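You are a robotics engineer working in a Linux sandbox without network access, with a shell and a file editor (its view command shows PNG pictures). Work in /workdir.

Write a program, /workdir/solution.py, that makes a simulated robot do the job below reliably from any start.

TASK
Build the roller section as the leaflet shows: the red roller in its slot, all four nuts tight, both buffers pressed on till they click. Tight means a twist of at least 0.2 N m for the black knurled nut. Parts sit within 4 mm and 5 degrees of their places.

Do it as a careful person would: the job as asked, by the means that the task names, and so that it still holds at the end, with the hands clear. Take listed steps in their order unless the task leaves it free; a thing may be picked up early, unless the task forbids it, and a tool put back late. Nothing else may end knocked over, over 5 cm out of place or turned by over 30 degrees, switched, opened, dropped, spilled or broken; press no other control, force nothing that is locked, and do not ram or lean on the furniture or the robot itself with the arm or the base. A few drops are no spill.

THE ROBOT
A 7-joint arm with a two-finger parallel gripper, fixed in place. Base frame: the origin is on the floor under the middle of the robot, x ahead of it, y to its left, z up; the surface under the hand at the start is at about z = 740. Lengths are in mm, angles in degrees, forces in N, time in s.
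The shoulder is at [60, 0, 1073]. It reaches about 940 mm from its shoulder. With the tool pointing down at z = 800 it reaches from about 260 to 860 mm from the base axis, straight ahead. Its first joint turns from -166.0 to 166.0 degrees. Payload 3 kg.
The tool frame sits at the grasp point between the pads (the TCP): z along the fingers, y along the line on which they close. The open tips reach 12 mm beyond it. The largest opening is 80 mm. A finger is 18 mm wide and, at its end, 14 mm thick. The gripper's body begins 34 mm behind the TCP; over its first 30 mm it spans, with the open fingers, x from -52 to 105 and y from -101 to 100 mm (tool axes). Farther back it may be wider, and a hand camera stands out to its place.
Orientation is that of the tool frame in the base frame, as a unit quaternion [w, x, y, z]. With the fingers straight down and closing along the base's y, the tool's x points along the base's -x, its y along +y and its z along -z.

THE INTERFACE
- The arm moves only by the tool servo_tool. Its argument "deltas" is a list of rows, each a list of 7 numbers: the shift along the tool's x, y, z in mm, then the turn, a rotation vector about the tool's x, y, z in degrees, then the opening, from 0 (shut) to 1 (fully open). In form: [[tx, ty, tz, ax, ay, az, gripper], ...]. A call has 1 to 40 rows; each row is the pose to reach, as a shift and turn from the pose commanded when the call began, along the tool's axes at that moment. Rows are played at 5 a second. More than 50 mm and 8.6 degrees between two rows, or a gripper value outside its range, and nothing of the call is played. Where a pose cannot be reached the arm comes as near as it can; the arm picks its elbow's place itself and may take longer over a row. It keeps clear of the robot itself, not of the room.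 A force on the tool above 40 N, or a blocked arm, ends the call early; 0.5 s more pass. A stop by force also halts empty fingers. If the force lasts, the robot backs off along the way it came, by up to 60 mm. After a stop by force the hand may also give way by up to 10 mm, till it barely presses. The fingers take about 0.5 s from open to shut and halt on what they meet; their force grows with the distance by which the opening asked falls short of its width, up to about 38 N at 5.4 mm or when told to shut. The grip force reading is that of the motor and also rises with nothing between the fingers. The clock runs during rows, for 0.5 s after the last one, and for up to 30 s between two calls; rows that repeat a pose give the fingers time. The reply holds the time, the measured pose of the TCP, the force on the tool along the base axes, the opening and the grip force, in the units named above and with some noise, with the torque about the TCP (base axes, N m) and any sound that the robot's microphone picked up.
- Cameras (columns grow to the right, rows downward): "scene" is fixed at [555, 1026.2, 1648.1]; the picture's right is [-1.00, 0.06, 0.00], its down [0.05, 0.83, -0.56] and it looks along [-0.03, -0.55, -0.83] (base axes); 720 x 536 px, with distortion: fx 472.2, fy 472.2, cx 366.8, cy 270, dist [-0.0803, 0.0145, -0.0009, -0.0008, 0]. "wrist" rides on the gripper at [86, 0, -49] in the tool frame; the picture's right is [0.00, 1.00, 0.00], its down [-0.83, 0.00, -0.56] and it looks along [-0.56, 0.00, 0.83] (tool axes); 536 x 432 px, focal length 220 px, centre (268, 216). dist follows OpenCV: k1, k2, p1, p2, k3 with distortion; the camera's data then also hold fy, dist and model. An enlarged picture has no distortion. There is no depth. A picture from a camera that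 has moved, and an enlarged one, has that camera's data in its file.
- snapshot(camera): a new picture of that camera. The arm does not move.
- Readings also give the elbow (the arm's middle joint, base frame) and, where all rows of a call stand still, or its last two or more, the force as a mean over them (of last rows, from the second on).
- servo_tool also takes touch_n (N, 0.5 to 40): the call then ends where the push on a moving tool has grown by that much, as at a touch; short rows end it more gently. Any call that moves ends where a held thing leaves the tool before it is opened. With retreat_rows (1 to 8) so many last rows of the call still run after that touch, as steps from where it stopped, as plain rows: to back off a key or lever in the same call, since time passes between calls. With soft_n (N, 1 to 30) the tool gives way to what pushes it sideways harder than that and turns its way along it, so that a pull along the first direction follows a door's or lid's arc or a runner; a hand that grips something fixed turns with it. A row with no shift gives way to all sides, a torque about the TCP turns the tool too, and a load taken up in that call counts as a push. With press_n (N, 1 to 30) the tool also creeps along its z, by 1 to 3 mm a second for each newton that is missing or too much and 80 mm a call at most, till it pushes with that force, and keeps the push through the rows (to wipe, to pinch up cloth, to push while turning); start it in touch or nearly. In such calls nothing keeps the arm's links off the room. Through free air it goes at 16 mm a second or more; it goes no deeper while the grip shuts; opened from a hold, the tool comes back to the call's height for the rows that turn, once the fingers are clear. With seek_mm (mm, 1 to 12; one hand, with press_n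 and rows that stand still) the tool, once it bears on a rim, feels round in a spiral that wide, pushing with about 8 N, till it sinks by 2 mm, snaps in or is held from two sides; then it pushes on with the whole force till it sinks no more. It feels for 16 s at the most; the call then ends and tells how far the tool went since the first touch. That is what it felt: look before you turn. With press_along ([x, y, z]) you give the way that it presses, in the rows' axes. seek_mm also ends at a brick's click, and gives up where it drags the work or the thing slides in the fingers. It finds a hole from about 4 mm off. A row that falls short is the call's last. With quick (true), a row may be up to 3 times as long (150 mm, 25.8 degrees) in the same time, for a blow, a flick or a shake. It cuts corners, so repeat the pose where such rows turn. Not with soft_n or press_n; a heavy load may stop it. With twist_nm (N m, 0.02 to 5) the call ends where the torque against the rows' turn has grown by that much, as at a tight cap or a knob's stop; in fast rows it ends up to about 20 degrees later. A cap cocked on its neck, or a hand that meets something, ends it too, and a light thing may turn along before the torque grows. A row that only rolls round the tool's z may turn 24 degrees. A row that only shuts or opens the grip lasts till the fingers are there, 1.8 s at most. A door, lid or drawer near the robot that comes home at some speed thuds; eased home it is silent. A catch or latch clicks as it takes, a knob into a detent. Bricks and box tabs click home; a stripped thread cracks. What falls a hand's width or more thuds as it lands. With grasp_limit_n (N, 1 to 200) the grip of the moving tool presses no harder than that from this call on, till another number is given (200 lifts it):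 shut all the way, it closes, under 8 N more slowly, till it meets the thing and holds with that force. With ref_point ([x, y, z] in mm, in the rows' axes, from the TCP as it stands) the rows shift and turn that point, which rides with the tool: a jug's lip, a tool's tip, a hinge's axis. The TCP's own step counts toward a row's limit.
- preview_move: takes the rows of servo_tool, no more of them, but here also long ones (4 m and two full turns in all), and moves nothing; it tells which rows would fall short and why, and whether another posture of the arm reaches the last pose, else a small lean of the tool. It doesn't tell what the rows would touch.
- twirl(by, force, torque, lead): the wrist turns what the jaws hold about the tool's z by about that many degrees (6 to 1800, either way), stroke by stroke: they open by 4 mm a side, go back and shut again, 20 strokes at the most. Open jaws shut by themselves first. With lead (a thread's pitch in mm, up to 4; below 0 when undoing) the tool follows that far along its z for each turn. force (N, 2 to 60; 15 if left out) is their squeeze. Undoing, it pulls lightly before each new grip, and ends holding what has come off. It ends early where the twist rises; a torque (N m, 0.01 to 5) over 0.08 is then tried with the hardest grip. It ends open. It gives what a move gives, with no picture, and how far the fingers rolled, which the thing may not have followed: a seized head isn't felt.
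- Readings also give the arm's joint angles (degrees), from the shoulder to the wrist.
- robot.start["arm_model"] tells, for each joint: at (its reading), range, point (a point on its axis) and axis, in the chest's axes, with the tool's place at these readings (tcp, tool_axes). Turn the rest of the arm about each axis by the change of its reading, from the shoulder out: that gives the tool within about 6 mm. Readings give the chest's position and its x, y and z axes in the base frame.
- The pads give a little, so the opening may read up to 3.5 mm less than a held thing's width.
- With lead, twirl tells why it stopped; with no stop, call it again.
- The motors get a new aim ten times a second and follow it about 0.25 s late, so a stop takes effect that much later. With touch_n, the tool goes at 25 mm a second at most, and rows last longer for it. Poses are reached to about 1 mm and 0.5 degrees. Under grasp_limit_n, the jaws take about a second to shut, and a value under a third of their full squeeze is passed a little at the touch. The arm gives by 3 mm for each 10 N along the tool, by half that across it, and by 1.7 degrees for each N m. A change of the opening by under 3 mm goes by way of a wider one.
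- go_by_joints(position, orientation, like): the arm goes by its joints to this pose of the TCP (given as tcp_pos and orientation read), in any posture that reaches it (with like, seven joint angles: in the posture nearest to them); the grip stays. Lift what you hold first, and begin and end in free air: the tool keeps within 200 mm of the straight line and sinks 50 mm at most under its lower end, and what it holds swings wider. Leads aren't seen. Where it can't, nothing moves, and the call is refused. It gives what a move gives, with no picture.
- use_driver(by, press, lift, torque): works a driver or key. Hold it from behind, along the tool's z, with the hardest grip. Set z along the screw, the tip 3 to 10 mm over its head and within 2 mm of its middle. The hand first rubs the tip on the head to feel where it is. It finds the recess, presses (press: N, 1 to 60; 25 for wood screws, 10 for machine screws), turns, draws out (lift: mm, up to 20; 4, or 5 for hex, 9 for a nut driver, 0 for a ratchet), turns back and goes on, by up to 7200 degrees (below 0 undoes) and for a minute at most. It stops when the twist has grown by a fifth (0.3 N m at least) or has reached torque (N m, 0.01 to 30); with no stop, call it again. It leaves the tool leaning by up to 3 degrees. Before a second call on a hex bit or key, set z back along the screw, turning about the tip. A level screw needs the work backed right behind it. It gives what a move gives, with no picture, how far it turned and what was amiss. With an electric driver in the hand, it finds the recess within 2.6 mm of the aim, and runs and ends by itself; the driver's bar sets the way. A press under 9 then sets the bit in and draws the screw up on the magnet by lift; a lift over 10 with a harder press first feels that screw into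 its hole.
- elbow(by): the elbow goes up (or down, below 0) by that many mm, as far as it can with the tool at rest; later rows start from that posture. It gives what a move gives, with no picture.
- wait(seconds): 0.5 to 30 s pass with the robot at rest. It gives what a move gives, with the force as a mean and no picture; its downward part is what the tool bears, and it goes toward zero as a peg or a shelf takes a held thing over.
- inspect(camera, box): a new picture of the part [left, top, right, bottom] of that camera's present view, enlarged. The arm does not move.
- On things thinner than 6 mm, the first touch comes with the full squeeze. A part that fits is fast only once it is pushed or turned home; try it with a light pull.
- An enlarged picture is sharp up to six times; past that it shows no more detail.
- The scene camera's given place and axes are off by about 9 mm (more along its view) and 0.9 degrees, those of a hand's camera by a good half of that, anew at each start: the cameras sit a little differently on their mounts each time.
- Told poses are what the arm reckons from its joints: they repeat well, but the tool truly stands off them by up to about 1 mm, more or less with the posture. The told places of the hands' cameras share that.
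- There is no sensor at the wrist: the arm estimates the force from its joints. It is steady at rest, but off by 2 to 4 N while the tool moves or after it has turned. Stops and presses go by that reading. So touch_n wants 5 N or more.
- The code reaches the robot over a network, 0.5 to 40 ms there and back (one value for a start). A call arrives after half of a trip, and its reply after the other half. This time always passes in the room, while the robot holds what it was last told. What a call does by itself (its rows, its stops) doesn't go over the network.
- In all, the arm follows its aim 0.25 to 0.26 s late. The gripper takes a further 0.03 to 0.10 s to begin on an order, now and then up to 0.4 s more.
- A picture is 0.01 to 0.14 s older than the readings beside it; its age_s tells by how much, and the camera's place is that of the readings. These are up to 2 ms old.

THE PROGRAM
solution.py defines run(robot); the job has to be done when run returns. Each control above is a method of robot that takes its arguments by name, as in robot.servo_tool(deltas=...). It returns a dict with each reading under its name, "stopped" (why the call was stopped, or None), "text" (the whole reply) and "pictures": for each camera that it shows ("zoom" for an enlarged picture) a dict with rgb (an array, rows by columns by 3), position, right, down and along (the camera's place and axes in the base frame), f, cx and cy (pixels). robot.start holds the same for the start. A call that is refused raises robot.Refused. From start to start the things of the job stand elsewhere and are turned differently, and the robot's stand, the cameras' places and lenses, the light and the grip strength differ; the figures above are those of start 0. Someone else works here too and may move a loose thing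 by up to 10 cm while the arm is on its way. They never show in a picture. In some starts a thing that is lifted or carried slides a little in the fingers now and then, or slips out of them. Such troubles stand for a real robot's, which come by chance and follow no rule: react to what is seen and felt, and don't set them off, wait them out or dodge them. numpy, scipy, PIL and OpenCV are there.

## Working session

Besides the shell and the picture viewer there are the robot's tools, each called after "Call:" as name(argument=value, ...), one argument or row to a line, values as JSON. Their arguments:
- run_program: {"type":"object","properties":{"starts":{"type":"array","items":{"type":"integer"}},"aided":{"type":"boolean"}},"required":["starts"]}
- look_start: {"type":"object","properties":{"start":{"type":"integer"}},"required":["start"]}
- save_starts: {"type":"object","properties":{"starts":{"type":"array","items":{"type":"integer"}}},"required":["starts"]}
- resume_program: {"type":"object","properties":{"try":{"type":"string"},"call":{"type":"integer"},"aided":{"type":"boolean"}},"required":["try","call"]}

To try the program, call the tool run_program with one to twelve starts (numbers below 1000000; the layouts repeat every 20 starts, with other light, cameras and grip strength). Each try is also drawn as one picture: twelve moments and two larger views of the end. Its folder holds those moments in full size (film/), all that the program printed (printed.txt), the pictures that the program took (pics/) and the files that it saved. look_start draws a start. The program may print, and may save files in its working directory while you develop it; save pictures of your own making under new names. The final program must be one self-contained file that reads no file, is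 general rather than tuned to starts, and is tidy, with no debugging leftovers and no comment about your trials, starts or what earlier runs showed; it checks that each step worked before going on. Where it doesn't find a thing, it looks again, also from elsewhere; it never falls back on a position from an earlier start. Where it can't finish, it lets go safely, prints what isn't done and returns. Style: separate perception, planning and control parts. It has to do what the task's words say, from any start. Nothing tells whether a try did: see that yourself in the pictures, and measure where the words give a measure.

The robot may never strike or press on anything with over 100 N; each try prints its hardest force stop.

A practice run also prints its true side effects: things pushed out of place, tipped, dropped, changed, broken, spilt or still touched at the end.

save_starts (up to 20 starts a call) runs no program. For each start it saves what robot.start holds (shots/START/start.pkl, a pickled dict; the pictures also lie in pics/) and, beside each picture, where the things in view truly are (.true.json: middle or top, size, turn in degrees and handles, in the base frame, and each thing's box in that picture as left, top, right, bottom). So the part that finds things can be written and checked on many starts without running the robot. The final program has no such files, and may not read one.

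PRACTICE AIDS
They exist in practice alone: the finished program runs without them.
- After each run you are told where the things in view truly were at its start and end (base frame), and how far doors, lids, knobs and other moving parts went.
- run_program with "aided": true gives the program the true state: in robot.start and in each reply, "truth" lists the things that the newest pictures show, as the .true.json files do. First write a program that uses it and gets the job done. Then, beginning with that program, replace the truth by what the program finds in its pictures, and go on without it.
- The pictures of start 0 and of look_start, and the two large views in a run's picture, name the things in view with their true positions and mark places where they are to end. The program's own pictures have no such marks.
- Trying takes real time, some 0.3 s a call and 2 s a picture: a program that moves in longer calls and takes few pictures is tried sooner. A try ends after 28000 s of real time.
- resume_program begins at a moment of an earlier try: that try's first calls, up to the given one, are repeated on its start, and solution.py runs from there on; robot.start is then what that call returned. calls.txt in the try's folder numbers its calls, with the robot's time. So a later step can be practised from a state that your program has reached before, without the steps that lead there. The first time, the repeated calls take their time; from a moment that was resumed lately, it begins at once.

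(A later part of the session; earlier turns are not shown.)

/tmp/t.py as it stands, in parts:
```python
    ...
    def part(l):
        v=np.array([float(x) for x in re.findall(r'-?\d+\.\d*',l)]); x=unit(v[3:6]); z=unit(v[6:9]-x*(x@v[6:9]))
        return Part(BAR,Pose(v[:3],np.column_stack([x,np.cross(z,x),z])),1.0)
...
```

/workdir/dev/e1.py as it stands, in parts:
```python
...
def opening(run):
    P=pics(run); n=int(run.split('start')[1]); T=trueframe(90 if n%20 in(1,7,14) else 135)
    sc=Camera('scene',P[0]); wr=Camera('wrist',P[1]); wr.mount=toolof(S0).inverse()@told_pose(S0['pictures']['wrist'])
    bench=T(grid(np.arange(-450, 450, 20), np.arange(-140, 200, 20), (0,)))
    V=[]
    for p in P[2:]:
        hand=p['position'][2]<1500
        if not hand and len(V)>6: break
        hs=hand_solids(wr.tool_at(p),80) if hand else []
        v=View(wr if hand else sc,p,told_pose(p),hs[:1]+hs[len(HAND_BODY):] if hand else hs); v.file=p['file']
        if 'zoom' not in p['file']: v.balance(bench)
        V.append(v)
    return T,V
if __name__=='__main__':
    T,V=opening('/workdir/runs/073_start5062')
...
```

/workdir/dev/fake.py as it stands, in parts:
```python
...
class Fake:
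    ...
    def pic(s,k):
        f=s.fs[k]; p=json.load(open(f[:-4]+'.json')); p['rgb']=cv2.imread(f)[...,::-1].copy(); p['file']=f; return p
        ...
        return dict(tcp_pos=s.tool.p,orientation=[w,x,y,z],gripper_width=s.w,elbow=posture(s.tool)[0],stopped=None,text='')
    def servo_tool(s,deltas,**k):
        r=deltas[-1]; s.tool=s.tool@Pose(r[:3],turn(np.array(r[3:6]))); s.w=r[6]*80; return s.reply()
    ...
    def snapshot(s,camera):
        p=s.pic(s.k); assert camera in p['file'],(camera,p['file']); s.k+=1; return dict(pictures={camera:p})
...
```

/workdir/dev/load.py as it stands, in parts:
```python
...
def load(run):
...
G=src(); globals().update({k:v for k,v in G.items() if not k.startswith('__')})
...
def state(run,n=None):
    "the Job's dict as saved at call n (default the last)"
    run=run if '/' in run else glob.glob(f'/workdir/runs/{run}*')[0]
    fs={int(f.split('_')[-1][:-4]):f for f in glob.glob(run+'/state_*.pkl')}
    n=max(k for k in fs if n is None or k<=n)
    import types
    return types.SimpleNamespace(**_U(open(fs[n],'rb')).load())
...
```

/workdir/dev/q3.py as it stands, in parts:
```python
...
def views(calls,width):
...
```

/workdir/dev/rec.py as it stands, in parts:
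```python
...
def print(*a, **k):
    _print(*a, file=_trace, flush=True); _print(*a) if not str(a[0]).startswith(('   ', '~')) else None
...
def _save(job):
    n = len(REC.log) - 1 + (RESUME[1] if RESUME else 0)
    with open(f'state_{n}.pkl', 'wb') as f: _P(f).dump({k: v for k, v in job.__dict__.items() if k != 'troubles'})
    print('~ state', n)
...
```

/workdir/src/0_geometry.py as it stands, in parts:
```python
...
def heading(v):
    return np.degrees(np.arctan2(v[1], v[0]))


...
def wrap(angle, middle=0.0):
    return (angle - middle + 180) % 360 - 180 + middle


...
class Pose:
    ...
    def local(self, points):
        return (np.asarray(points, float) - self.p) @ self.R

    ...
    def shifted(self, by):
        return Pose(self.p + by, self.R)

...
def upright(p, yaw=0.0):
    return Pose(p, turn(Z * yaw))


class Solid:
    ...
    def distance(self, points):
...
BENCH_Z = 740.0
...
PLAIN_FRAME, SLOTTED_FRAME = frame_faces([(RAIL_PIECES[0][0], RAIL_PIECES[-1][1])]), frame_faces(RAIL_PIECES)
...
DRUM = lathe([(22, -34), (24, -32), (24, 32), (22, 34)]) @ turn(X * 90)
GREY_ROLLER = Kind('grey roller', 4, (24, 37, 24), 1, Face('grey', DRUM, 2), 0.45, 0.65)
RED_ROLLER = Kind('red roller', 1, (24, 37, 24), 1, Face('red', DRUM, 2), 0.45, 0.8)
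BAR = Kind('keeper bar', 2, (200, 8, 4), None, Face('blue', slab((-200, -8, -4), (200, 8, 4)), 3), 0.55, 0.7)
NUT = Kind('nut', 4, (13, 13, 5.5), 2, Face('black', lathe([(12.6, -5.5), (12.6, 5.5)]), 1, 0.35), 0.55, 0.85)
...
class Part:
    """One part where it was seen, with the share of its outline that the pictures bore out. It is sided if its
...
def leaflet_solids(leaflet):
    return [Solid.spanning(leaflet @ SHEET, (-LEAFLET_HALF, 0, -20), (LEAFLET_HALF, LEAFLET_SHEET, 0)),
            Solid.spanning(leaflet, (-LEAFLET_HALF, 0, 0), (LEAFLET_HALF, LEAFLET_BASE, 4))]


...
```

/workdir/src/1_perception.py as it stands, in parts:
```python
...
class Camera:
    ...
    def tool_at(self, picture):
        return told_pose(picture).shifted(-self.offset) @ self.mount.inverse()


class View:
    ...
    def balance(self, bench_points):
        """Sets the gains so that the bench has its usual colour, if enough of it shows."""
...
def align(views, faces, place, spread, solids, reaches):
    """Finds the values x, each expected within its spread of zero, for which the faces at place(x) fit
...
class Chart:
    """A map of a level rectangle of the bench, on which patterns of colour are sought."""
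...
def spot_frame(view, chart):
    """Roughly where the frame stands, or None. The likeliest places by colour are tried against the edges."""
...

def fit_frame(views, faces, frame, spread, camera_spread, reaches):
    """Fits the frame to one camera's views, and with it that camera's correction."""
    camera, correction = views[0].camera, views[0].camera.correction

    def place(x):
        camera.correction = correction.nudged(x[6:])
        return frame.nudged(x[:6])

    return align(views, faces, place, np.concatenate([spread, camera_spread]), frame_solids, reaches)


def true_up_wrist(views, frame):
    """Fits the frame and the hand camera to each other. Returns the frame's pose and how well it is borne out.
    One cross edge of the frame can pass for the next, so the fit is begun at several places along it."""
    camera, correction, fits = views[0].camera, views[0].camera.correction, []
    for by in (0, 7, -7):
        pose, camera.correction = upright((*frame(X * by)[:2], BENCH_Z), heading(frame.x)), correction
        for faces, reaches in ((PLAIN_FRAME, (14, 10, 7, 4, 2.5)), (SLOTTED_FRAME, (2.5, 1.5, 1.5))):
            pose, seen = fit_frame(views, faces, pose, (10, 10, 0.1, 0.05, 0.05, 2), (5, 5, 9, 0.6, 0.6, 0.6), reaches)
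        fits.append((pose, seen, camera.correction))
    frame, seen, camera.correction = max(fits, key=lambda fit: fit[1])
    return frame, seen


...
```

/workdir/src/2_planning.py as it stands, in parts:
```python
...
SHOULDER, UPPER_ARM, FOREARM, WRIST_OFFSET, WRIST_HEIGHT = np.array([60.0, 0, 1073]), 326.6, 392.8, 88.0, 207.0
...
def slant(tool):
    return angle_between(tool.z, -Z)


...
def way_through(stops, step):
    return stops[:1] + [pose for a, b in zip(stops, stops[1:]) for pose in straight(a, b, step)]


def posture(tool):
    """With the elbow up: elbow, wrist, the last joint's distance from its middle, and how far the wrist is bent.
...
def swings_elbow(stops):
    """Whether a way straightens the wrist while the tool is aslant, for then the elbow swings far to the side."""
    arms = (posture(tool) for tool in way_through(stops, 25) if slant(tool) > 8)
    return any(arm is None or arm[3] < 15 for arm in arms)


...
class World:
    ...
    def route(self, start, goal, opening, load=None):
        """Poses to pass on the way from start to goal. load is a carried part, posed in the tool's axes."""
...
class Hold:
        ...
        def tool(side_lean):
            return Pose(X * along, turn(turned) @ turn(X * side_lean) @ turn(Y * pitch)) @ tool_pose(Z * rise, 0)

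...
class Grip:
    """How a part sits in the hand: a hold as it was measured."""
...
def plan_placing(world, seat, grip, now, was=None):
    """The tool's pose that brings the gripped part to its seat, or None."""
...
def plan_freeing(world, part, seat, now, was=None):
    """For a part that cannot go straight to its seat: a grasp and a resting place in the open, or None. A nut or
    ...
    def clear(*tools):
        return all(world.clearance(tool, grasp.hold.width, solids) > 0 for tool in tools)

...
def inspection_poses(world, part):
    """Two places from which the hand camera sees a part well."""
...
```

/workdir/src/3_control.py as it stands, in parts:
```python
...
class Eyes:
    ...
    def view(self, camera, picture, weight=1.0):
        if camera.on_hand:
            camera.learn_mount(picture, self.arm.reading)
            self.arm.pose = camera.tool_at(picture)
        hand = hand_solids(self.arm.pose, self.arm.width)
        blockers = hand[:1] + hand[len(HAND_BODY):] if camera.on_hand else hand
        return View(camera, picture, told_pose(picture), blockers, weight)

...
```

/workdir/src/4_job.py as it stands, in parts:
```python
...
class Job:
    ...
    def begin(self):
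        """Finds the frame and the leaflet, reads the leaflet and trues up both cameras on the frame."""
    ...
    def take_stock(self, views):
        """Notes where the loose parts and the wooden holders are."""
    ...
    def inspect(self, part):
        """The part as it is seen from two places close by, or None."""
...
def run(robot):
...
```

View /tmp/a.png

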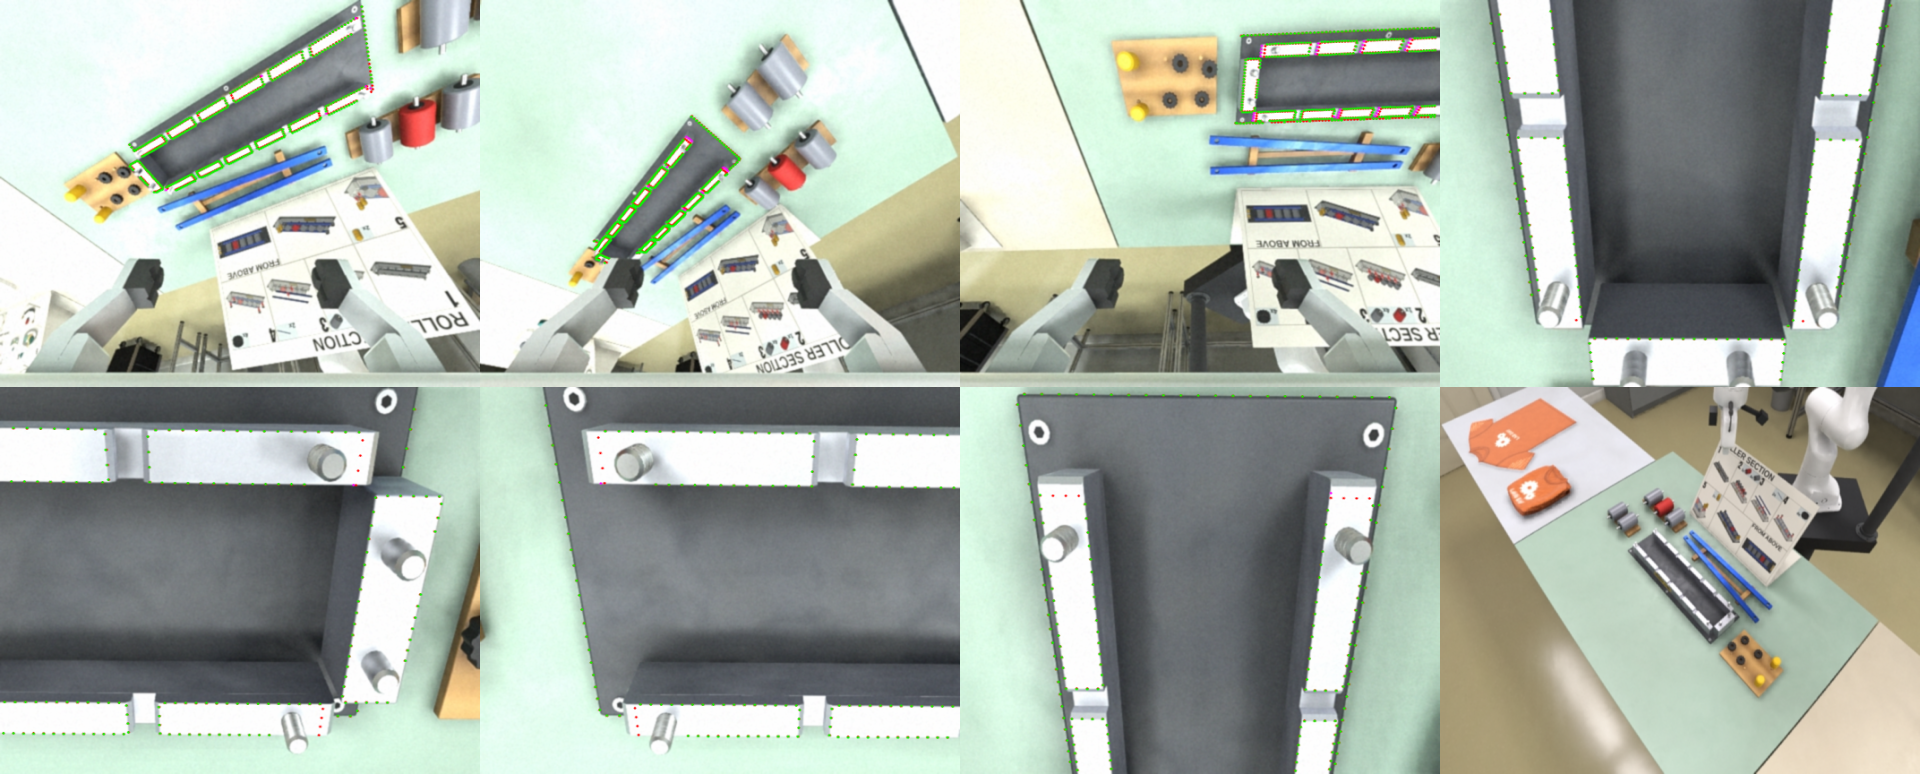

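```bash
cd /workdir && python - <<'E'
p='src/1_perception.py'
s=open(p).read()
old=s[s.index('def true_up_wrist'):s.index('        for faces, reaches in ((PLAIN_FRAME, (14, 10, 7, 4, 2.5))')]
new='''def true_up_wrist(views, frame):
    """Fits the frame and the hand camera to each other. Returns the frame's pose and how well it is borne out.
    One cross edge of the frame can pass for the next, and one end for the other, so the fit is begun at several
    places along it and both ways round."""
    camera, correction, fits = views[0].camera, views[0].camera.correction, []
    for by, turned in itertools.product((0, 7, -7), (0, 180)):
        pose, camera.correction = upright((*frame(X * by)[:2], BENCH_Z), heading(frame.x) + turned), correction
'''
open(p,'w').write(s.replace(old,new))
E
cd dev && cat > e2.py <<'E'
import os
os.environ['OMP_NUM_THREADS']=os.environ['OPENBLAS_NUM_THREADS']='1'
from e1 import *
cv2.setNumThreads(1)
def go(run):
  try:
    T,V=opening(run)
    W=[v for v in V if v.camera.on_hand]; views,close=W[:3],W[-8:]
    f=spot_frame(V[0],Chart(T, (300, 300), 6)) or T
    d0=round(abs(wrap(heading(f.x)-heading(T.x))))
    f=spot_frame(views[0],Chart(f,(300,300),4)) or f
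    d1=round(abs(wrap(heading(f.x)-heading(T.x))))
    log=[]; ff=G['fit_frame']
    def spy(views,faces,*a):
        r=ff(views,faces,*a)
        if faces is SLOTTED_FRAME: log.append((abs(wrap(heading(r[0].x)-heading(T.x)))<90,r[1]))
        return r
    G['fit_frame']=spy
    out=f'{run[14:]:20s} {d0:3d} {d1:3d}'
    for vs in (views,views+close):
        log.clear(); f,s=true_up_wrist(vs,f)
        a,b=max(s for k,s in log if k),max(s for k,s in log if not k)
        out+=f' | {a:.3f} {b:.3f} {a-b:+.3f}'
    G['fit_frame']=ff
    blk=[align(views+close,PLAIN_FRAME[1:2],p.nudged,np.full(6,0.1),frame_solids,(2,1.5))[1] for p in (f,f.turned(Z*180))]
    return out+f' | {blk[0]:.2f} {blk[1]:.2f} {T.local(f.p)[:2]}'
  except Exception as e: return run+repr(e)
if __name__=='__main__':
    from multiprocessing import Pool
    runs=sorted(sum((glob.glob(f'/workdir/runs/{k}_*') for k in sys.argv[1:]),[]))
    with Pool(2) as p:
        for o in p.imap(go,runs): print(o,flush=True)
E
time python e2.py 073 072 071 067 064 053 > /tmp/e2.txt; wc -l /tmp/e2.txt; sort -k12,12 /tmp/e2.txt | head -12; echo; awk '$2>90||$3>90' /tmp/e2.txt; echo; sort -k7,7 /tmp/e2.txt | head -5;  awk '{print $7,$11,$13,$14}' /tmp/e2.txt | python -c "
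import sys,numpy as np
a=np.array([[float(x) for x in l.split()] for l in sys.stdin]); print(a.min(0),a.max(0),a.mean(0))"
```

```text
72 /tmp/e2.txt
053_start144           0   1 | 0.926 0.856 +0.070 | 0.917 0.834 +0.083 | 1.00 0.06 [-1.8  -0.13]
053_start145           1   0 | 0.930 0.856 +0.074 | 0.909 0.752 +0.158 | 1.00 0.00 [-0.95  0.01]
053_start146           0   0 | 0.952 0.890 +0.061 | 0.952 0.866 +0.087 | 1.00 0.07 [0.63 1.33]
053_start148           0   0 | 0.964 0.903 +0.061 | 0.947 0.760 +0.187 | 1.00 0.05 [-1.33 -1.16]
053_start149           0   0 | 0.920 0.851 +0.069 | 0.911 0.738 +0.173 | 1.00 0.02 [-0.89  0.78]
053_start150           1   0 | 0.962 0.903 +0.059 | 0.946 0.856 +0.089 | 1.00 0.08 [0.61 2.17]
053_start151           1   0 | 0.926 0.853 +0.073 | 0.931 0.838 +0.093 | 1.00 0.07 [0.89 0.04]
053_start152           1   0 | 0.922 0.858 +0.064 | 0.901 0.811 +0.089 | 1.00 0.03 [2.25 1.01]
053_start157           0   0 | 0.931 0.868 +0.063 | 0.920 0.828 +0.092 | 1.00 0.09 [-2.85  0.75]
053_start161           1   1 | 0.927 0.857 +0.070 | 0.948 0.858 +0.091 | 0.99 0.03 [-0.06 -1.54]
053_start173           0   0 | 0.961 0.893 +0.068 | 0.918 0.826 +0.091 | 0.99 0.01 [ 1.76 -0.1 ]
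053_start178           0   0 | 0.899 0.841 +0.058 | 0.754 0.713 +0.041 | 0.68 0.10 [-1.43 -6.86]

073_start5062          0 180 | 0.917 0.853 +0.063 | 0.931 0.845 +0.086 | 1.00 0.09 [1.34 1.41]

073_start63268         0   0 | 0.756 0.730 +0.026 | 0.804 0.745 +0.059 | 0.62 0.00 [-21.53   0.14]
064_start208           0   0 | 0.757 0.722 +0.035 | 0.770 0.740 +0.030 | 0.37 0.03 [17.72 -3.87]
071_start248           0   0 | 0.375 0.336 +0.039 | 0.748 0.657 +0.090 | 0.51 0.01 [-1.66 -0.76]
072_start255           0   0 | 0.810 0.771 +0.039 | 0.838 0.759 +0.080 | 0.82 0.01 [3.39 1.24]
071_start246           1   1 | 0.846 0.804 +0.043 | 0.761 0.732 +0.029 | 0.67 0.04 [ 1.21 -5.31]
[ 0.026 -0.005  0.03   0.   ] [0.144 0.195 1.    0.59 ] [0.06681944 0.09195833 0.86402778 0.06625   ]
real	2m17.608s
user	4m29.885s
sys	0m0.535s
```

View /workdir/runs/073_start30464/film.png

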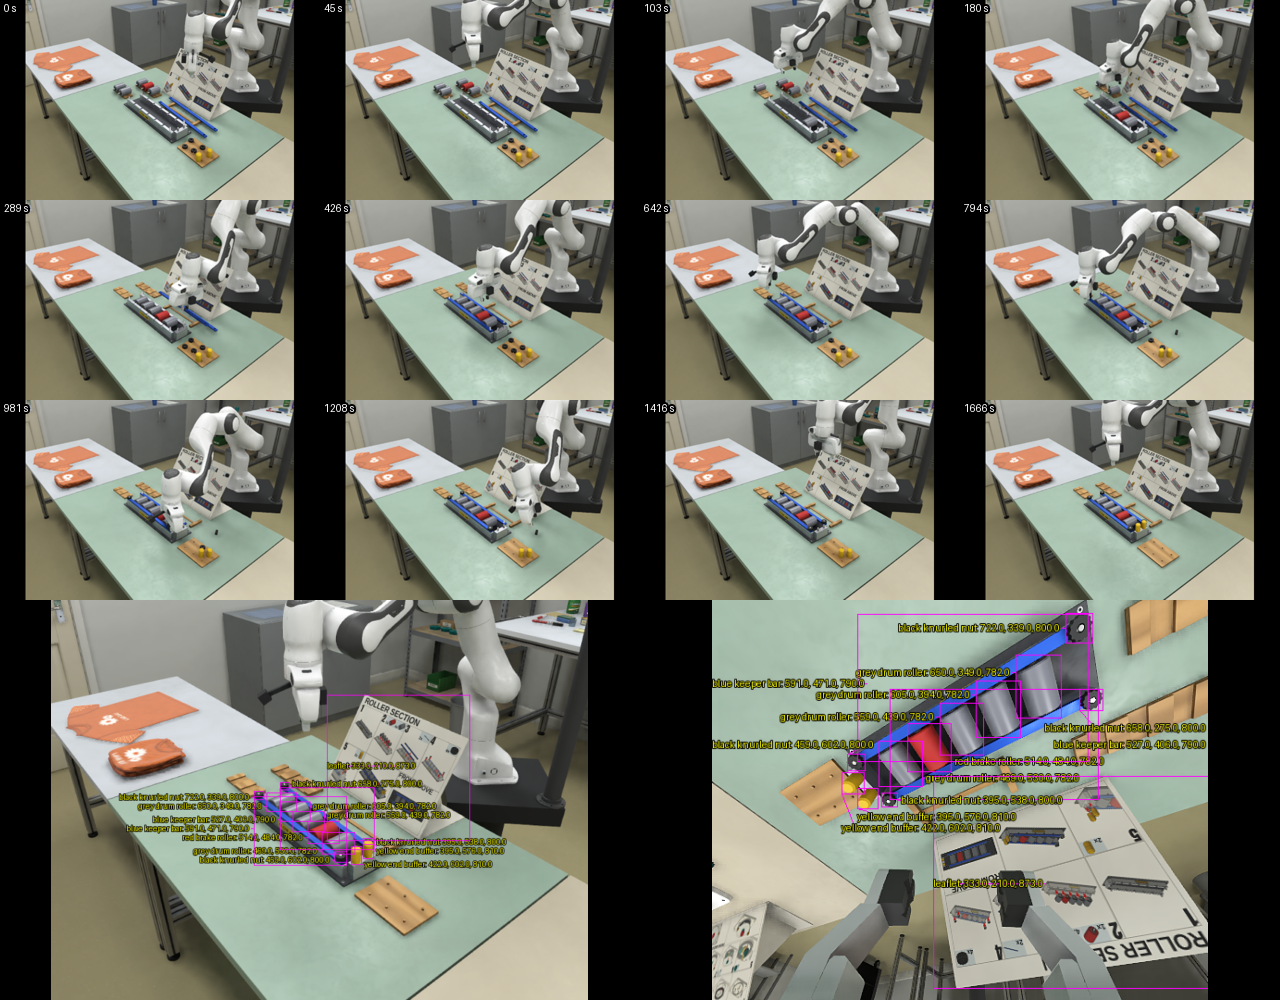

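```bash
cd /workdir && awk '{print $11, $0}' /tmp/e2.txt | sort -g | head -14 | cut -d' ' -f2-; ls runs/064_start208 runs/053_start178 | head -20; cat runs/073_start30464/printed.txt; ls shots | tr '\n' ' '
```

```text
067_start221           0   0 | 0.891 0.844 +0.047 | 0.799 0.804 -0.005 | 0.03 0.59 [ -5.04 -19.56]
073_start96871         2   2 | 0.906 0.801 +0.105 | 0.775 0.753 +0.022 | 0.51 0.02 [-2.46 -2.75]
072_start259           0   0 | 0.956 0.886 +0.071 | 0.703 0.680 +0.024 | 0.50 0.00 [-29.95 -31.66]
067_start217           0   0 | 0.782 0.724 +0.058 | 0.746 0.721 +0.025 | 0.51 0.01 [-23.28  12.9 ]
073_start41865         0   0 | 0.875 0.815 +0.060 | 0.707 0.681 +0.026 | 0.78 0.10 [-2.38 10.68]
064_start209           0   0 | 0.907 0.813 +0.094 | 0.794 0.767 +0.028 | 0.77 0.00 [2.04 4.15]
071_start246           1   1 | 0.846 0.804 +0.043 | 0.761 0.732 +0.029 | 0.67 0.04 [ 1.21 -5.31]
064_start208           0   0 | 0.757 0.722 +0.035 | 0.770 0.740 +0.030 | 0.37 0.03 [17.72 -3.87]
071_start240           0   0 | 0.835 0.766 +0.069 | 0.832 0.793 +0.039 | 0.71 0.02 [  6.8  -13.61]
053_start178           0   0 | 0.899 0.841 +0.058 | 0.754 0.713 +0.041 | 0.68 0.10 [-1.43 -6.86]
067_start216           0   0 | 0.622 0.560 +0.062 | 0.797 0.756 +0.041 | 0.67 0.01 [4.07 2.79]
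071_start244           1   1 | 0.933 0.862 +0.071 | 0.808 0.761 +0.047 | 0.73 0.11 [-0.8   5.68]
072_start257           0   0 | 0.870 0.813 +0.057 | 0.766 0.718 +0.048 | 0.67 0.01 [ 7.09 -3.17]
071_start241           1   1 | 0.886 0.819 +0.067 | 0.763 0.713 +0.050 | 0.58 0.10 [-8.44  3.06]
runs/053_start178:
calls.txt
film
film.png
pics
printed.txt
solution.py

runs/064_start208:
calls.txt
film
film.png
pics
printed.txt
solution.py
nut 1: the part slipped out of the fingers
nut 1: nut 1 has not taken the thread, so it is to be turned over
nut 1: a move was stopped: stopped in row 9: the arm was blocked; the commanded pose is now the measured one
nut 1: the nut sits badly in the fingers
nut 1: nut 1 has not taken the thread, so it is to be turned over
buffer 1: the buffer is not where it was
buffer 1: the part slipped out of the fingers
buffer 1: buffer 1 is not on its post
The roller section is built.
0 1 10 1000 1001 1002 1003 1004 1005 1006 1007 1008 1009 1010 1011 1012 1013 1014 1015 1016 1017 1018 1019 1020 1021 1022 1023 1024 1025 1026 1027 1028 1029 1030 1031 1032 1033 1034 1035 1036 1037 1038 1039 1040 1041 1042 1043 1044 1045 1046 1047 1048 1049 1050 1051 1052 1053 1054 1055 1056 1057 11 12 13 14 15 16 17 17263 18 19 2 205 24 3 30464 4 5 5062 6 63 7 8 9 
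```

```bash
cd /workdir/dev && sed -i "s/hand=p\['position'\]\[2\]<1500/hand=np.linalg.norm(np.subtract(p['position'],P[0]['position']))>1/" e1.py && time python e2.py 073 072 071 067 064 053 > /tmp/e2.txt; wc -l /tmp/e2.txt; awk '{print $11, $0}' /tmp/e2.txt | sort -g | head -6 | cut -d' ' -f2-; echo; awk '{print $7, $0}' /tmp/e2.txt | sort -g | head -6 | cut -d' ' -f2-; echo; awk '$2>20||$3>20' /tmp/e2.txt; awk '{print $5,$7,$9,$11,$13,$14}' /tmp/e2.txt | python -c "
import sys,numpy as np
a=np.array([[float(x) for x in l.split()] for l in sys.stdin]); print(a.min(0),a.max(0),a.mean(0))"; cat ../runs/073_start30464/calls.txt | awk '$2>520 && $2<720' | tr '\n' ';' | sed 's/servo_tool/S/g; s/ s / /g'
```

```text
72 /tmp/e2.txt
067_start211           1   0 | 0.967 0.912 +0.056 | 0.943 0.861 +0.082 | 0.99 0.08 [1.88 1.64]
067_start216           0   0 | 0.955 0.901 +0.054 | 0.953 0.872 +0.082 | 0.98 0.07 [1.07 0.3 ]
053_start144           0   1 | 0.926 0.856 +0.070 | 0.917 0.834 +0.083 | 1.00 0.06 [-1.8  -0.13]
053_start178           0   0 | 0.923 0.865 +0.058 | 0.937 0.854 +0.083 | 0.99 0.08 [-1.51 -1.29]
072_start256           0   0 | 0.926 0.859 +0.067 | 0.921 0.837 +0.084 | 1.00 0.09 [ 1.59 -0.18]
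071_start244           1   0 | 0.965 0.907 +0.058 | 0.938 0.853 +0.085 | 1.00 0.08 [-2.39  1.26]

071_start254           0   0 | 0.928 0.899 +0.029 | 0.947 0.861 +0.086 | 1.00 0.01 [-1.33 -1.31]
067_start205           0   0 | 0.949 0.897 +0.052 | 0.951 0.864 +0.087 | 0.96 0.00 [-1.19 -1.17]
064_start205           0   0 | 0.952 0.898 +0.054 | 0.952 0.865 +0.086 | 0.96 0.00 [-1.21 -1.14]
067_start216           0   0 | 0.955 0.901 +0.054 | 0.953 0.872 +0.082 | 0.98 0.07 [1.07 0.3 ]
073_start74469         0   0 | 0.927 0.871 +0.055 | 0.924 0.835 +0.089 | 1.00 0.07 [-0.86 -1.28]
064_start201           0   0 | 0.964 0.908 +0.056 | 0.942 0.853 +0.088 | 1.00 0.08 [ 0.18 -1.73]

073_start5062          0 180 | 0.917 0.853 +0.063 | 0.931 0.845 +0.086 | 1.00 0.09 [1.34 1.41]
[0.917 0.029 0.901 0.082 0.96  0.   ] [0.971 0.09  0.961 0.195 1.    0.14 ] [0.94761111 0.06486111 0.93611111 0.11016667 0.99611111 0.05847222]
311 521.0 S;312 522.3 S;313 524.4 S;314 525.6 S;315 528.2 S;316 528.2 inspect;317 529.4 S;318 529.4 inspect;319 536.0 S;320 537.1 S;321 539.8 S;322 539.8 snapshot;323 542.4 S;324 543.7 S;325 545.4 S;326 555.3 S;327 558.2 S;328 561.1 S;329 562.5 elbow;330 564.8 S;331 565.9 S;332 568.9 S;333 573.2 S;334 576.2 S;335 579.1 S;336 580.1 elbow;337 582.5 S;338 588.4 S;339 589.7 S;340 592.2 S;341 593.4 S;342 594.3 S;343 597.4 S;344 600.3 S;345 601.0 S;346 601.0 snapshot;347 603.6 S;348 603.6 snapshot;349 607.6 S;350 607.6 snapshot;351 608.9 snapshot;352 622.7 S;353 622.7 inspect;354 623.9 S;355 624.0 inspect;356 627.2 S;357 627.2 inspect;358 629.2 S;359 631.7 S;360 633.1 S;361 635.8 S;362 638.5 S;363 639.9 S;364 642.0 S;365 643.1 S;366 645.7 S;367 645.8 inspect;368 646.9 S;369 647.0 inspect;370 654.8 S;371 655.9 S;372 658.6 S;373 658.6 snapshot;374 661.2 S;375 662.5 S;376 664.3 S;377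 671.8 S;378 674.7 S;379 677.6 S;380 680.7 S;381 682.0 elbow;382 684.9 S;383 687.9 S;384 689.5 S;385 691.0 S;386 692.1 S;387 693.2 S;388 693.3 inspect;389 694.5 S;390 694.5 inspect;391 695.6 S;392 698.8 S;393 699.9 S;394 702.4 S;395 705.6 S;396 706.4 S;397 706.4 inspect;398 708.2 S;399 708.2 inspect;400 709.5 S;401 712.1 S;402 712.2 snapshot;403 714.6 S;404 715.9 S;405 717.6 S;
real	2m52.690s
user	5m37.368s
sys	0m1.472s
```

```bash
cd /workdir && cat > solution.py <<'E'
def run(robot):
    print(robot.start['text'][:900])
    r = robot.snapshot(camera='scene')
    print([t for t in r.get('truth', []) if 'leaflet' in str(t) or 'nut' in str(t)])
    robot.inspect(camera='scene', box=[330,40,690,340])
    robot.snapshot(camera='wrist')
E
```

```text
(no output)
```

Call:
resume_program(
  try="073_start30464",
  call=333,
  aided=true,
)

```text
start 30464: the program ran to its end; ended at 573 s after 3 calls; force stops 0; side effects: section nut is still touched; picture: runs/075_start30464/film.png
truly, at the start (base frame, mm): grey drum roller middle [695.0, 90.0, 770.0], turned 135.0 degrees; grey drum roller middle [599.0, 186.0, 770.0], turned 135.0 degrees; grey drum roller middle [827.0, 170.0, 770.0], turned 135.0 degrees; red brake roller middle [647.0, 138.0, 770.0], turned 135.0 degrees; grey drum roller middle [779.0, 218.0, 770.0], turned 135.0 degrees; blue keeper bar middle [417.0, 445.0, 758.0], turned 132.0 degrees; blue keeper bar middle [361.0, 390.0, 758.0], turned 132.0 degrees; black knurled nut middle [383.0, 671.0, 753.0], turned 135.0 degrees; black knurled nut middle [341.0, 695.0, 753.0], turned 124.0 degrees; yellow end buffer middle [321.0, 748.0, 768.0], turned 138.0 degrees; black knurled nut middle [355.0, 623.0, 753.0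], turned 135.0 degrees; black knurled nut middle [301.0, 668.0, 753.0], turned 135.0 degrees; yellow end buffer middle [273.0, 717.0, 768.0], turned 136.0 degrees; leaflet middle [340.0, 220.0, 873.0], turned 135.0 degrees
truly, at the end (base frame, mm): grey drum roller middle [650.0, 349.0, 782.0], turned 135.0 degrees; grey drum roller middle [605.0, 394.0, 782.0], turned 135.0 degrees; grey drum roller middle [559.0, 439.0, 782.0], turned 135.0 degrees; red brake roller middle [514.0, 484.0, 782.0], turned 135.0 degrees; grey drum roller middle [469.0, 530.0, 782.0], turned 135.0 degrees; blue keeper bar middle [591.0, 471.0, 791.0], turned 135.0 degrees; blue keeper bar middle [527.0, 406.0, 791.0], turned 135.0 degrees; black knurled nut middle [652.0, 261.0, 834.0], turned 42.0 degrees; black knurled nut middle [341.0, 695.0, 753.0], turned 124.0 degrees; yellow end buffer middle [321.0, 748.0, 768.0], turned 138.0 degrees; black knurled nut middle [355.0, 623.0, 753.0], turned 135.0 degrees; black knurled nut middle [301.0, 668.0, 753.0], turned 135.0 degrees; yellow end buffer middle [273.0, 717.0, 768.0], turned 136.0 degrees; leaflet middle [333.0, 210.0, 873.0], turned 133.0 degrees
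clock: 573.2
tcp_pos: [649.3, 261.4, 839.8]
orientation: [-0.067, 0.941, -0.289, 0.164]
force: [-0.7, 2.3, -1.6]
moment: [-0.33, -0.37, -0.08]
gripper_width: 25.5
gripper_force: 23.1
joint angles: [27.9, 31.2, -5.2, 118.9, -20.0, 11.2, -102.9]
elbow: [269.9, 103.0, 1301.0]
joints allow a turn about the tool's z of: [280.0, -130.0]
chest position: [-0.2, 0.1, 1073.0]
chest axes: [[1.0, 0.0, 0.0], [0.0, 1.0, 0.0], [0.0, 0.0, 1.0]]
stops so far: 1
[{'name': 'black knurled nut', 'centre': [652.0, 261.0, 835.0], 'size': [26.0, 26.0, 11.0], 'yaw': 42.0, 'tilt': 118, 'foot_top_z': [816.0, 854.0]}, {'name': 'black knurled nut', 'centre': [341.0, 695.0, 753.0], 'size': [26.0, 26.0, 11.0], 'yaw': 124.0, 'tilt': 0, 'foot_top_z': [748.0, 759.0]}, {'name': 'black knurled nut', 'centre': [355.0, 623.0, 753.0], 'size': [26.0, 26.0, 11.0], 'yaw': 135.0, 'tilt': 0, 'foot_top_z': [748.0, 759.0]}, {'name': 'black knurled nut', 'centre': [301.0, 668.0, 753.0], 'size': [26.0, 26.0, 11.0], 'yaw': 135.0, 'tilt': 0, 'foot_top_z': [748.0, 759.0]}, {'name': 'leaflet', 'centre': [333.0, 210.0, 873.0], 'size': [420.0, 193.0, 265.0], 'yaw': 133.0, 'tilt': 0, 'foot_top_z': [740.0, 1005.0]}]
```

View /workdir/runs/075_start30464/film.png

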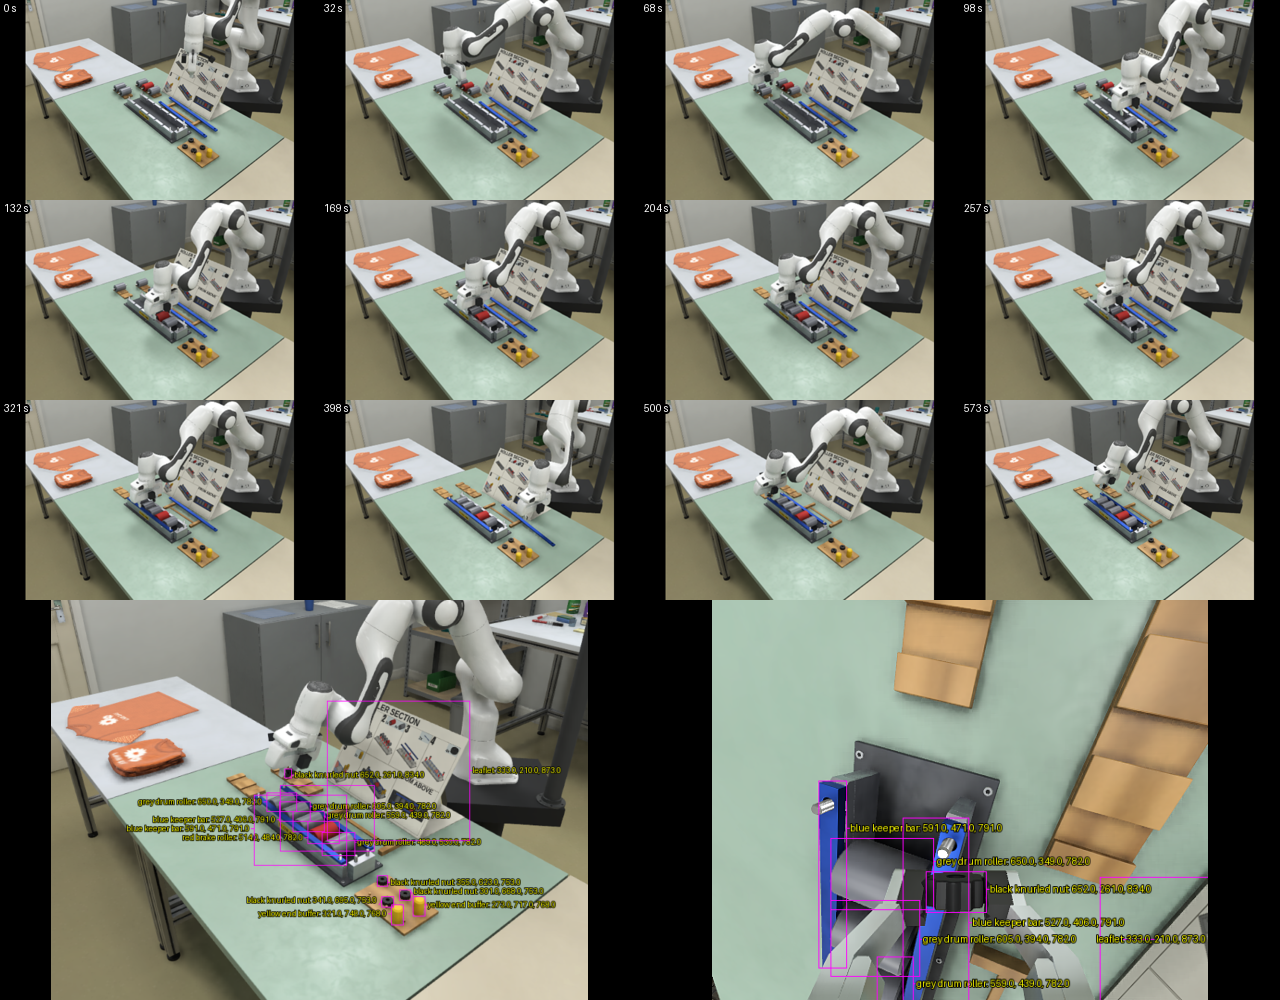

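```bash
cd /workdir && ls runs/075_start30464/film runs/075_start30464/pics; cat dev/gaps.py
```

```text
runs/075_start30464/film:
00_0s.png
01_32s.png
02_68s.png
03_98s.png
04_132s.png
05_169s.png
06_204s.png
07_257s.png
08_321s.png
09_398s.png
10_500s.png
11_573s.png

runs/075_start30464/pics:
376_scene.json
376_scene.png
377_zoom.json
377_zoom.png
378_wrist.json
378_wrist.png
import sys
L=[l.split() for l in open(f'/workdir/runs/{sys.argv[1]}/calls.txt')]
a,b=int(sys.argv[2]),int(sys.argv[3]); out=[]
for p,q in zip(L,L[1:]):
    n=int(q[0])
    if a<=n<=b:
        d=float(q[1])-float(p[1]); k={'servo_tool':'','inspect':'Z','snapshot':'S','elbow':'E'}[q[3]]
        out.append((f'[{n}]' if k in 'ZS' and k or n%10==0 else '')+(k if k in('Z','S') else f'{k}{d:.1f}'))
print(' '.join(out))
```

```bash
cd /workdir/dev && python gaps.py 073_start30464 280 400; cat > e3.py <<'E'
from fake import *
import copy
r=Fake('/workdir/runs/073_start30464',30464); j=Job(r); j.begin(); w=j.world
print('frame',w.frame.p,heading(w.frame.x),'leaflet',w.leaflet.p,heading(w.leaflet.x),'spots',w.spots)
def views(calls,width=80):
    out=[]; j.arm.width=width
    for c in calls:
        p=r.pic(r.pc.index(c)); cam=j.eyes.scene if 'scene' in p['file'] else j.eyes.wrist
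        if cam.on_hand: j.arm.reading=cam.tool_at(p)
        v=j.eyes.view(cam,p); v.balance(j.eyes.bench); out.append(v)
    return out
w.fitted=[s.part for s in j.seats[:7]]
sn=[c for c in r.pc if 270<c<312 and 'zoom' not in r.pic(r.pc.index(c))['file']]
print(sn,[os.path.basename(r.pic(r.pc.index(c))['file']) for c in sn])
class P(pickle.Pickler):
    def persistent_id(s,o):
        if o is r: return 'REC'
        for k in ('GREY_ROLLER','RED_ROLLER','BAR','NUT','BUFFER'):
            if o is G[k]: return k
        if isinstance(o,type) and G.get(o.__name__) is o: return o.__name__
k=[i for i,c in enumerate(sn) if 'scene' in r.pic(r.pc.index(c))['file']][0]
j.take_stock(views(sn[k-3:k+1])); print(w.spots,[(p.kind.name,p.pose.p) for p in w.loose])
os.makedirs('/workdir/runs/x_30464',exist_ok=True)
with open('/workdir/runs/x_30464/state_318.pkl','wb') as f: P(f).dump({k:v for k,v in j.__dict__.items() if k!='troubles'})
E
python e3.py; sed -n '/^class _P/,/^class _U/p' rec.py
```

```text
[280]S 3.6 [282]S 2.6 [284]S [285]S 12.5 [287]Z 1.2 [289]Z [290]3.1 2.7 [292]S 2.4 1.3 1.8 8.7 E0.9 1.6 1.1 [300]Z 1.2 2.7 1.3 2.6 2.6 [306]Z 1.9 2.6 1.3 [310]2.7 2.8 1.3 2.1 1.2 2.6 [316]Z 1.2 [318]Z 6.6 [320]1.1 2.7 [322]S 2.6 1.3 1.7 9.9 2.9 2.9 E1.4 [330]2.3 1.1 3.0 4.3 3.0 2.9 E1.0 2.4 5.9 1.3 [340]2.5 1.2 0.9 3.1 2.9 0.7 [346]S 2.6 [348]S 4.0 [350]S [351]S 13.8 [353]Z 1.2 [355]Z 3.2 [357]Z 2.0 2.5 [360]1.4 2.7 2.7 1.4 2.1 1.1 2.6 [367]Z 1.1 [369]Z [370]7.8 1.1 2.7 [373]S 2.6 1.3 1.8 7.5 2.9 2.9 [380]3.1 E1.3 2.9 3.0 1.6 1.5 1.1 1.1 [388]Z 1.2 [390]Z 1.1 3.2 1.1 2.5 3.2 0.8 [397]Z 1.8 [399]Z [400]1.3
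frame [558.22 437.78 740.  ] 135.0055481654203 leaflet [409.85 286.3  739.93] 134.8229146540578 spots [array([140.3 , 636.43, 739.97]), array([210.3 , 630.08, 739.98])]
[272, 280, 282, 284, 285, 292] ['308_wrist.png', '317_wrist.png', '319_wrist.png', '321_wrist.png', '322_scene.png', '329_wrist.png']
[array([142.42, 634.31, 739.97]), array([210.31, 566.44, 739.97]), array([280.32, 547.35, 739.98]), array([545.51, 273.73, 739.98])] [('nut', array([300.38, 667.43, 753.83])), ('nut', array([340.71, 694.13, 753.66])), ('nut', array([423.6 , 652.41, 746.96])), ('nut', array([354.78, 621.78, 753.55])), ('buffer', array([320.12, 747.42, 768.16])), ('buffer', array([272.15, 716.16, 768.1 ]))]
class _P(_pk.Pickler):
    def persistent_id(s, o):
        if isinstance(o, _Rec): return 'REC'
        if isinstance(o, type) and globals().get(o.__name__) is o and o.__name__ in _CLS: return o.__name__
        if isinstance(o, View): return 'Z'
        if isinstance(o, Kind): return next(k for k, v in globals().items() if v is o)
class _U(_pk.Unpickler):
```

```bash
cd /workdir/dev && cat > e4.py <<'E'
from load import *
G['Z_']=Z
def setup():
    st=state('/workdir/runs/x_30464',318); w=st.world; seat=st.seats[7]
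    w.loose=[p for p in w.loose if p.pose.p[2]>750]
    nut=Part(NUT,seat.part.pose.turned(X*180),1.0,sided=True); w.loose.append(nut)
    return st,w,seat,nut
def show(w,stops,step=40):
    for t in way_through(stops,step):
        a=posture(t); joints=(SHOULDER,a[0],a[1],t.p-WRIST_HEIGHT*t.z); links=np.vstack([np.linspace(p,q,15) for p,q in zip(joints,joints[1:])])
        print(t.p,'z',t.z,'slant %.0f bend %.0f roll %.0f link-leaflet %.0f'%(slant(t),a[3],a[2],leaflet_solids(w.leaflet)[0].distance(links).min()))
if __name__=='__main__':
    st,w,seat,nut=setup()
    now=inspection_poses(w,nut)[-1]
    grasp,rest=plan_freeing(w,nut,seat,now)
    print(grasp.tool.p,grasp.tool.z,rest.pose.p)
    w.loose.remove(nut); grip=Grip(nut,grasp.hold)
    start=grasp.tool.shifted(Z*25); goal=plan_placing(w,rest,grip,start).shifted(Z*29)
    stops=w.route(start,goal,26,grip.load()); print(len(stops),swings_elbow([start]+stops))
    show(w,[start]+stops)
E
python e4.py
```

```text
[725.8  330.73 808.99] [-0.35  0.61 -0.71] [280.32 547.35 752.98]
51 True
[725.8  330.73 833.99] z [-0.35  0.61 -0.71] slant 45 bend 76 roll 77 link-leaflet 125
[723.54 328.47 833.99] z [-0.34  0.6  -0.73] slant 43 bend 74 roll 78 link-leaflet 133
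[716.74 321.67 833.99] z [-0.28  0.56 -0.78] slant 38 bend 67 roll 81 link-leaflet 150
[707.68 312.61 833.99] z [-0.2   0.49 -0.85] slant 32 bend 58 roll 85 link-leaflet 163
[698.62 303.54 833.99] z [-0.11  0.42 -0.9 ] slant 26 bend 49 roll 87 link-leaflet 169
[689.56 294.48 837.99] z [-0.02  0.35 -0.94] slant 20 bend 40 roll 88 link-leaflet 170
[680.5  285.42 841.99] z [ 0.07  0.27 -0.96] slant 16 bend 32 roll 87 link-leaflet 166
[671.44 276.35 841.99] z [ 0.17  0.19 -0.97] slant 15 bend 23 roll 83 link-leaflet 154
[662.38 267.29 841.99] z [ 0.26  0.11 -0.96] slant 16 bend 16 roll 73 link-leaflet 139
[653.31 258.23 841.99] z [ 0.35  0.03 -0.94] slant 20 bend 13 roll 58 link-leaflet 127
[644.25 249.16 841.99] z [ 0.43 -0.05 -0.9 ] slant 26 bend 13 roll 47 link-leaflet 118
[635.19 240.1  829.99] z [ 0.51 -0.12 -0.85] slant 32 bend 18 roll 31 link-leaflet 112
[626.13 231.04 825.99] z [ 0.59 -0.2  -0.78] slant 38 bend 24 roll 16 link-leaflet 114
[619.33 224.24 813.99] z [ 0.64 -0.25 -0.73] slant 43 bend 30 roll 7 link-leaflet 112
[617.07 221.98 813.99] z [ 0.66 -0.26 -0.71] slant 45 bend 32 roll 5 link-leaflet 112
[614.48 224.56 813.99] z [ 0.66 -0.26 -0.71] slant 45 bend 32 roll 5 link-leaflet 113
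[606.72 232.33 813.99] z [ 0.66 -0.26 -0.71] slant 45 bend 33 roll 4 link-leaflet 113
[596.36 242.68 817.99] z [ 0.66 -0.26 -0.71] slant 45 bend 33 roll 4 link-leaflet 116
[586.01 253.03 817.99] z [ 0.66 -0.26 -0.71] slant 45 bend 34 roll 3 link-leaflet 117
[575.66 263.38 817.99] z [ 0.66 -0.26 -0.71] slant 45 bend 35 roll 3 link-leaflet 118
[565.3  273.73 817.99] z [ 0.66 -0.26 -0.71] slant 45 bend 36 roll 2 link-leaflet 119
[554.95 284.08 817.99] z [ 0.66 -0.26 -0.71] slant 45 bend 36 roll 2 link-leaflet 119
[544.6  294.43 817.99] z [ 0.66 -0.26 -0.71] slant 45 bend 37 roll 1 link-leaflet 120
[534.25 304.78 817.99] z [ 0.66 -0.26 -0.71] slant 45 bend 38 roll 0 link-leaflet 121
[523.89 315.13 817.99] z [ 0.66 -0.26 -0.71] slant 45 bend 39 roll 0 link-leaflet 121
[513.54 325.49 813.99] z [ 0.66 -0.26 -0.71] slant 45 bend 40 roll -1 link-leaflet 121
[503.19 335.84 817.99] z [ 0.66 -0.26 -0.71] slant 45 bend 40 roll -1 link-leaflet 122
[492.83 346.19 817.99] z [ 0.66 -0.26 -0.71] slant 45 bend 41 roll -1 link-leaflet 123
[482.48 356.54 817.99] z [ 0.66 -0.26 -0.71] slant 45 bend 42 roll -1 link-leaflet 123
[472.13 366.89 813.99] z [ 0.66 -0.26 -0.71] slant 45 bend 43 roll -2 link-leaflet 122
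[461.77 377.24 817.99] z [ 0.66 -0.26 -0.71] slant 45 bend 44 roll -2 link-leaflet 124
[451.42 387.59 817.99] z [ 0.66 -0.26 -0.71] slant 45 bend 44 roll -2 link-leaflet 124
[441.07 397.94 817.99] z [ 0.66 -0.26 -0.71] slant 45 bend 45 roll -2 link-leaflet 124
[430.72 408.29 817.99] z [ 0.66 -0.26 -0.71] slant 45 bend 46 roll -3 link-leaflet 124
[420.36 418.64 817.99] z [ 0.66 -0.26 -0.71] slant 45 bend 47 roll -3 link-leaflet 124
[410.01 428.99 817.99] z [ 0.66 -0.26 -0.71] slant 45 bend 48 roll -3 link-leaflet 124
[399.66 439.35 817.99] z [ 0.66 -0.26 -0.71] slant 45 bend 49 roll -3 link-leaflet 124
[389.3  449.7  817.99] z [ 0.66 -0.26 -0.71] slant 45 bend 50 roll -3 link-leaflet 123
[378.95 460.05 813.99] z [ 0.66 -0.26 -0.71] slant 45 bend 50 roll -3 link-leaflet 122
[368.6  470.4  809.99] z [ 0.66 -0.26 -0.71] slant 45 bend 51 roll -4 link-leaflet 120
[358.24 480.75 801.99] z [ 0.66 -0.26 -0.71] slant 45 bend 52 roll -4 link-leaflet 116
[347.89 491.1  789.99] z [ 0.66 -0.26 -0.71] slant 45 bend 52 roll -5 link-leaflet 112
[337.54 501.45 789.99] z [ 0.66 -0.26 -0.71] slant 45 bend 53 roll -5 link-leaflet 114
[327.19 511.8  789.99] z [ 0.66 -0.26 -0.71] slant 45 bend 54 roll -5 link-leaflet 116
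[316.83 522.15 789.99] z [ 0.66 -0.26 -0.71] slant 45 bend 55 roll -5 link-leaflet 119
[309.07 529.92 789.99] z [ 0.66 -0.26 -0.71] slant 45 bend 56 roll -5 link-leaflet 122
[306.48 532.5  789.99] z [ 0.66 -0.26 -0.71] slant 45 bend 56 roll -5 link-leaflet 123
[303.64 534.01 789.99] z [ 0.66 -0.26 -0.71] slant 45 bend 57 roll -5 link-leaflet 123
[295.13 538.51 789.99] z [ 0.66 -0.26 -0.71] slant 45 bend 57 roll -5 link-leaflet 125
[283.79 544.51 789.99] z [ 0.66 -0.26 -0.71] slant 45 bend 58 roll -5 link-leaflet 129
[275.28 549.02 789.99] z [ 0.66 -0.26 -0.71] slant 45 bend 59 roll -5 link-leaflet 132
[272.44 550.52 790.46] z [ 0.66 -0.26 -0.71] slant 45 bend 59 roll -5 link-leaflet 133
```

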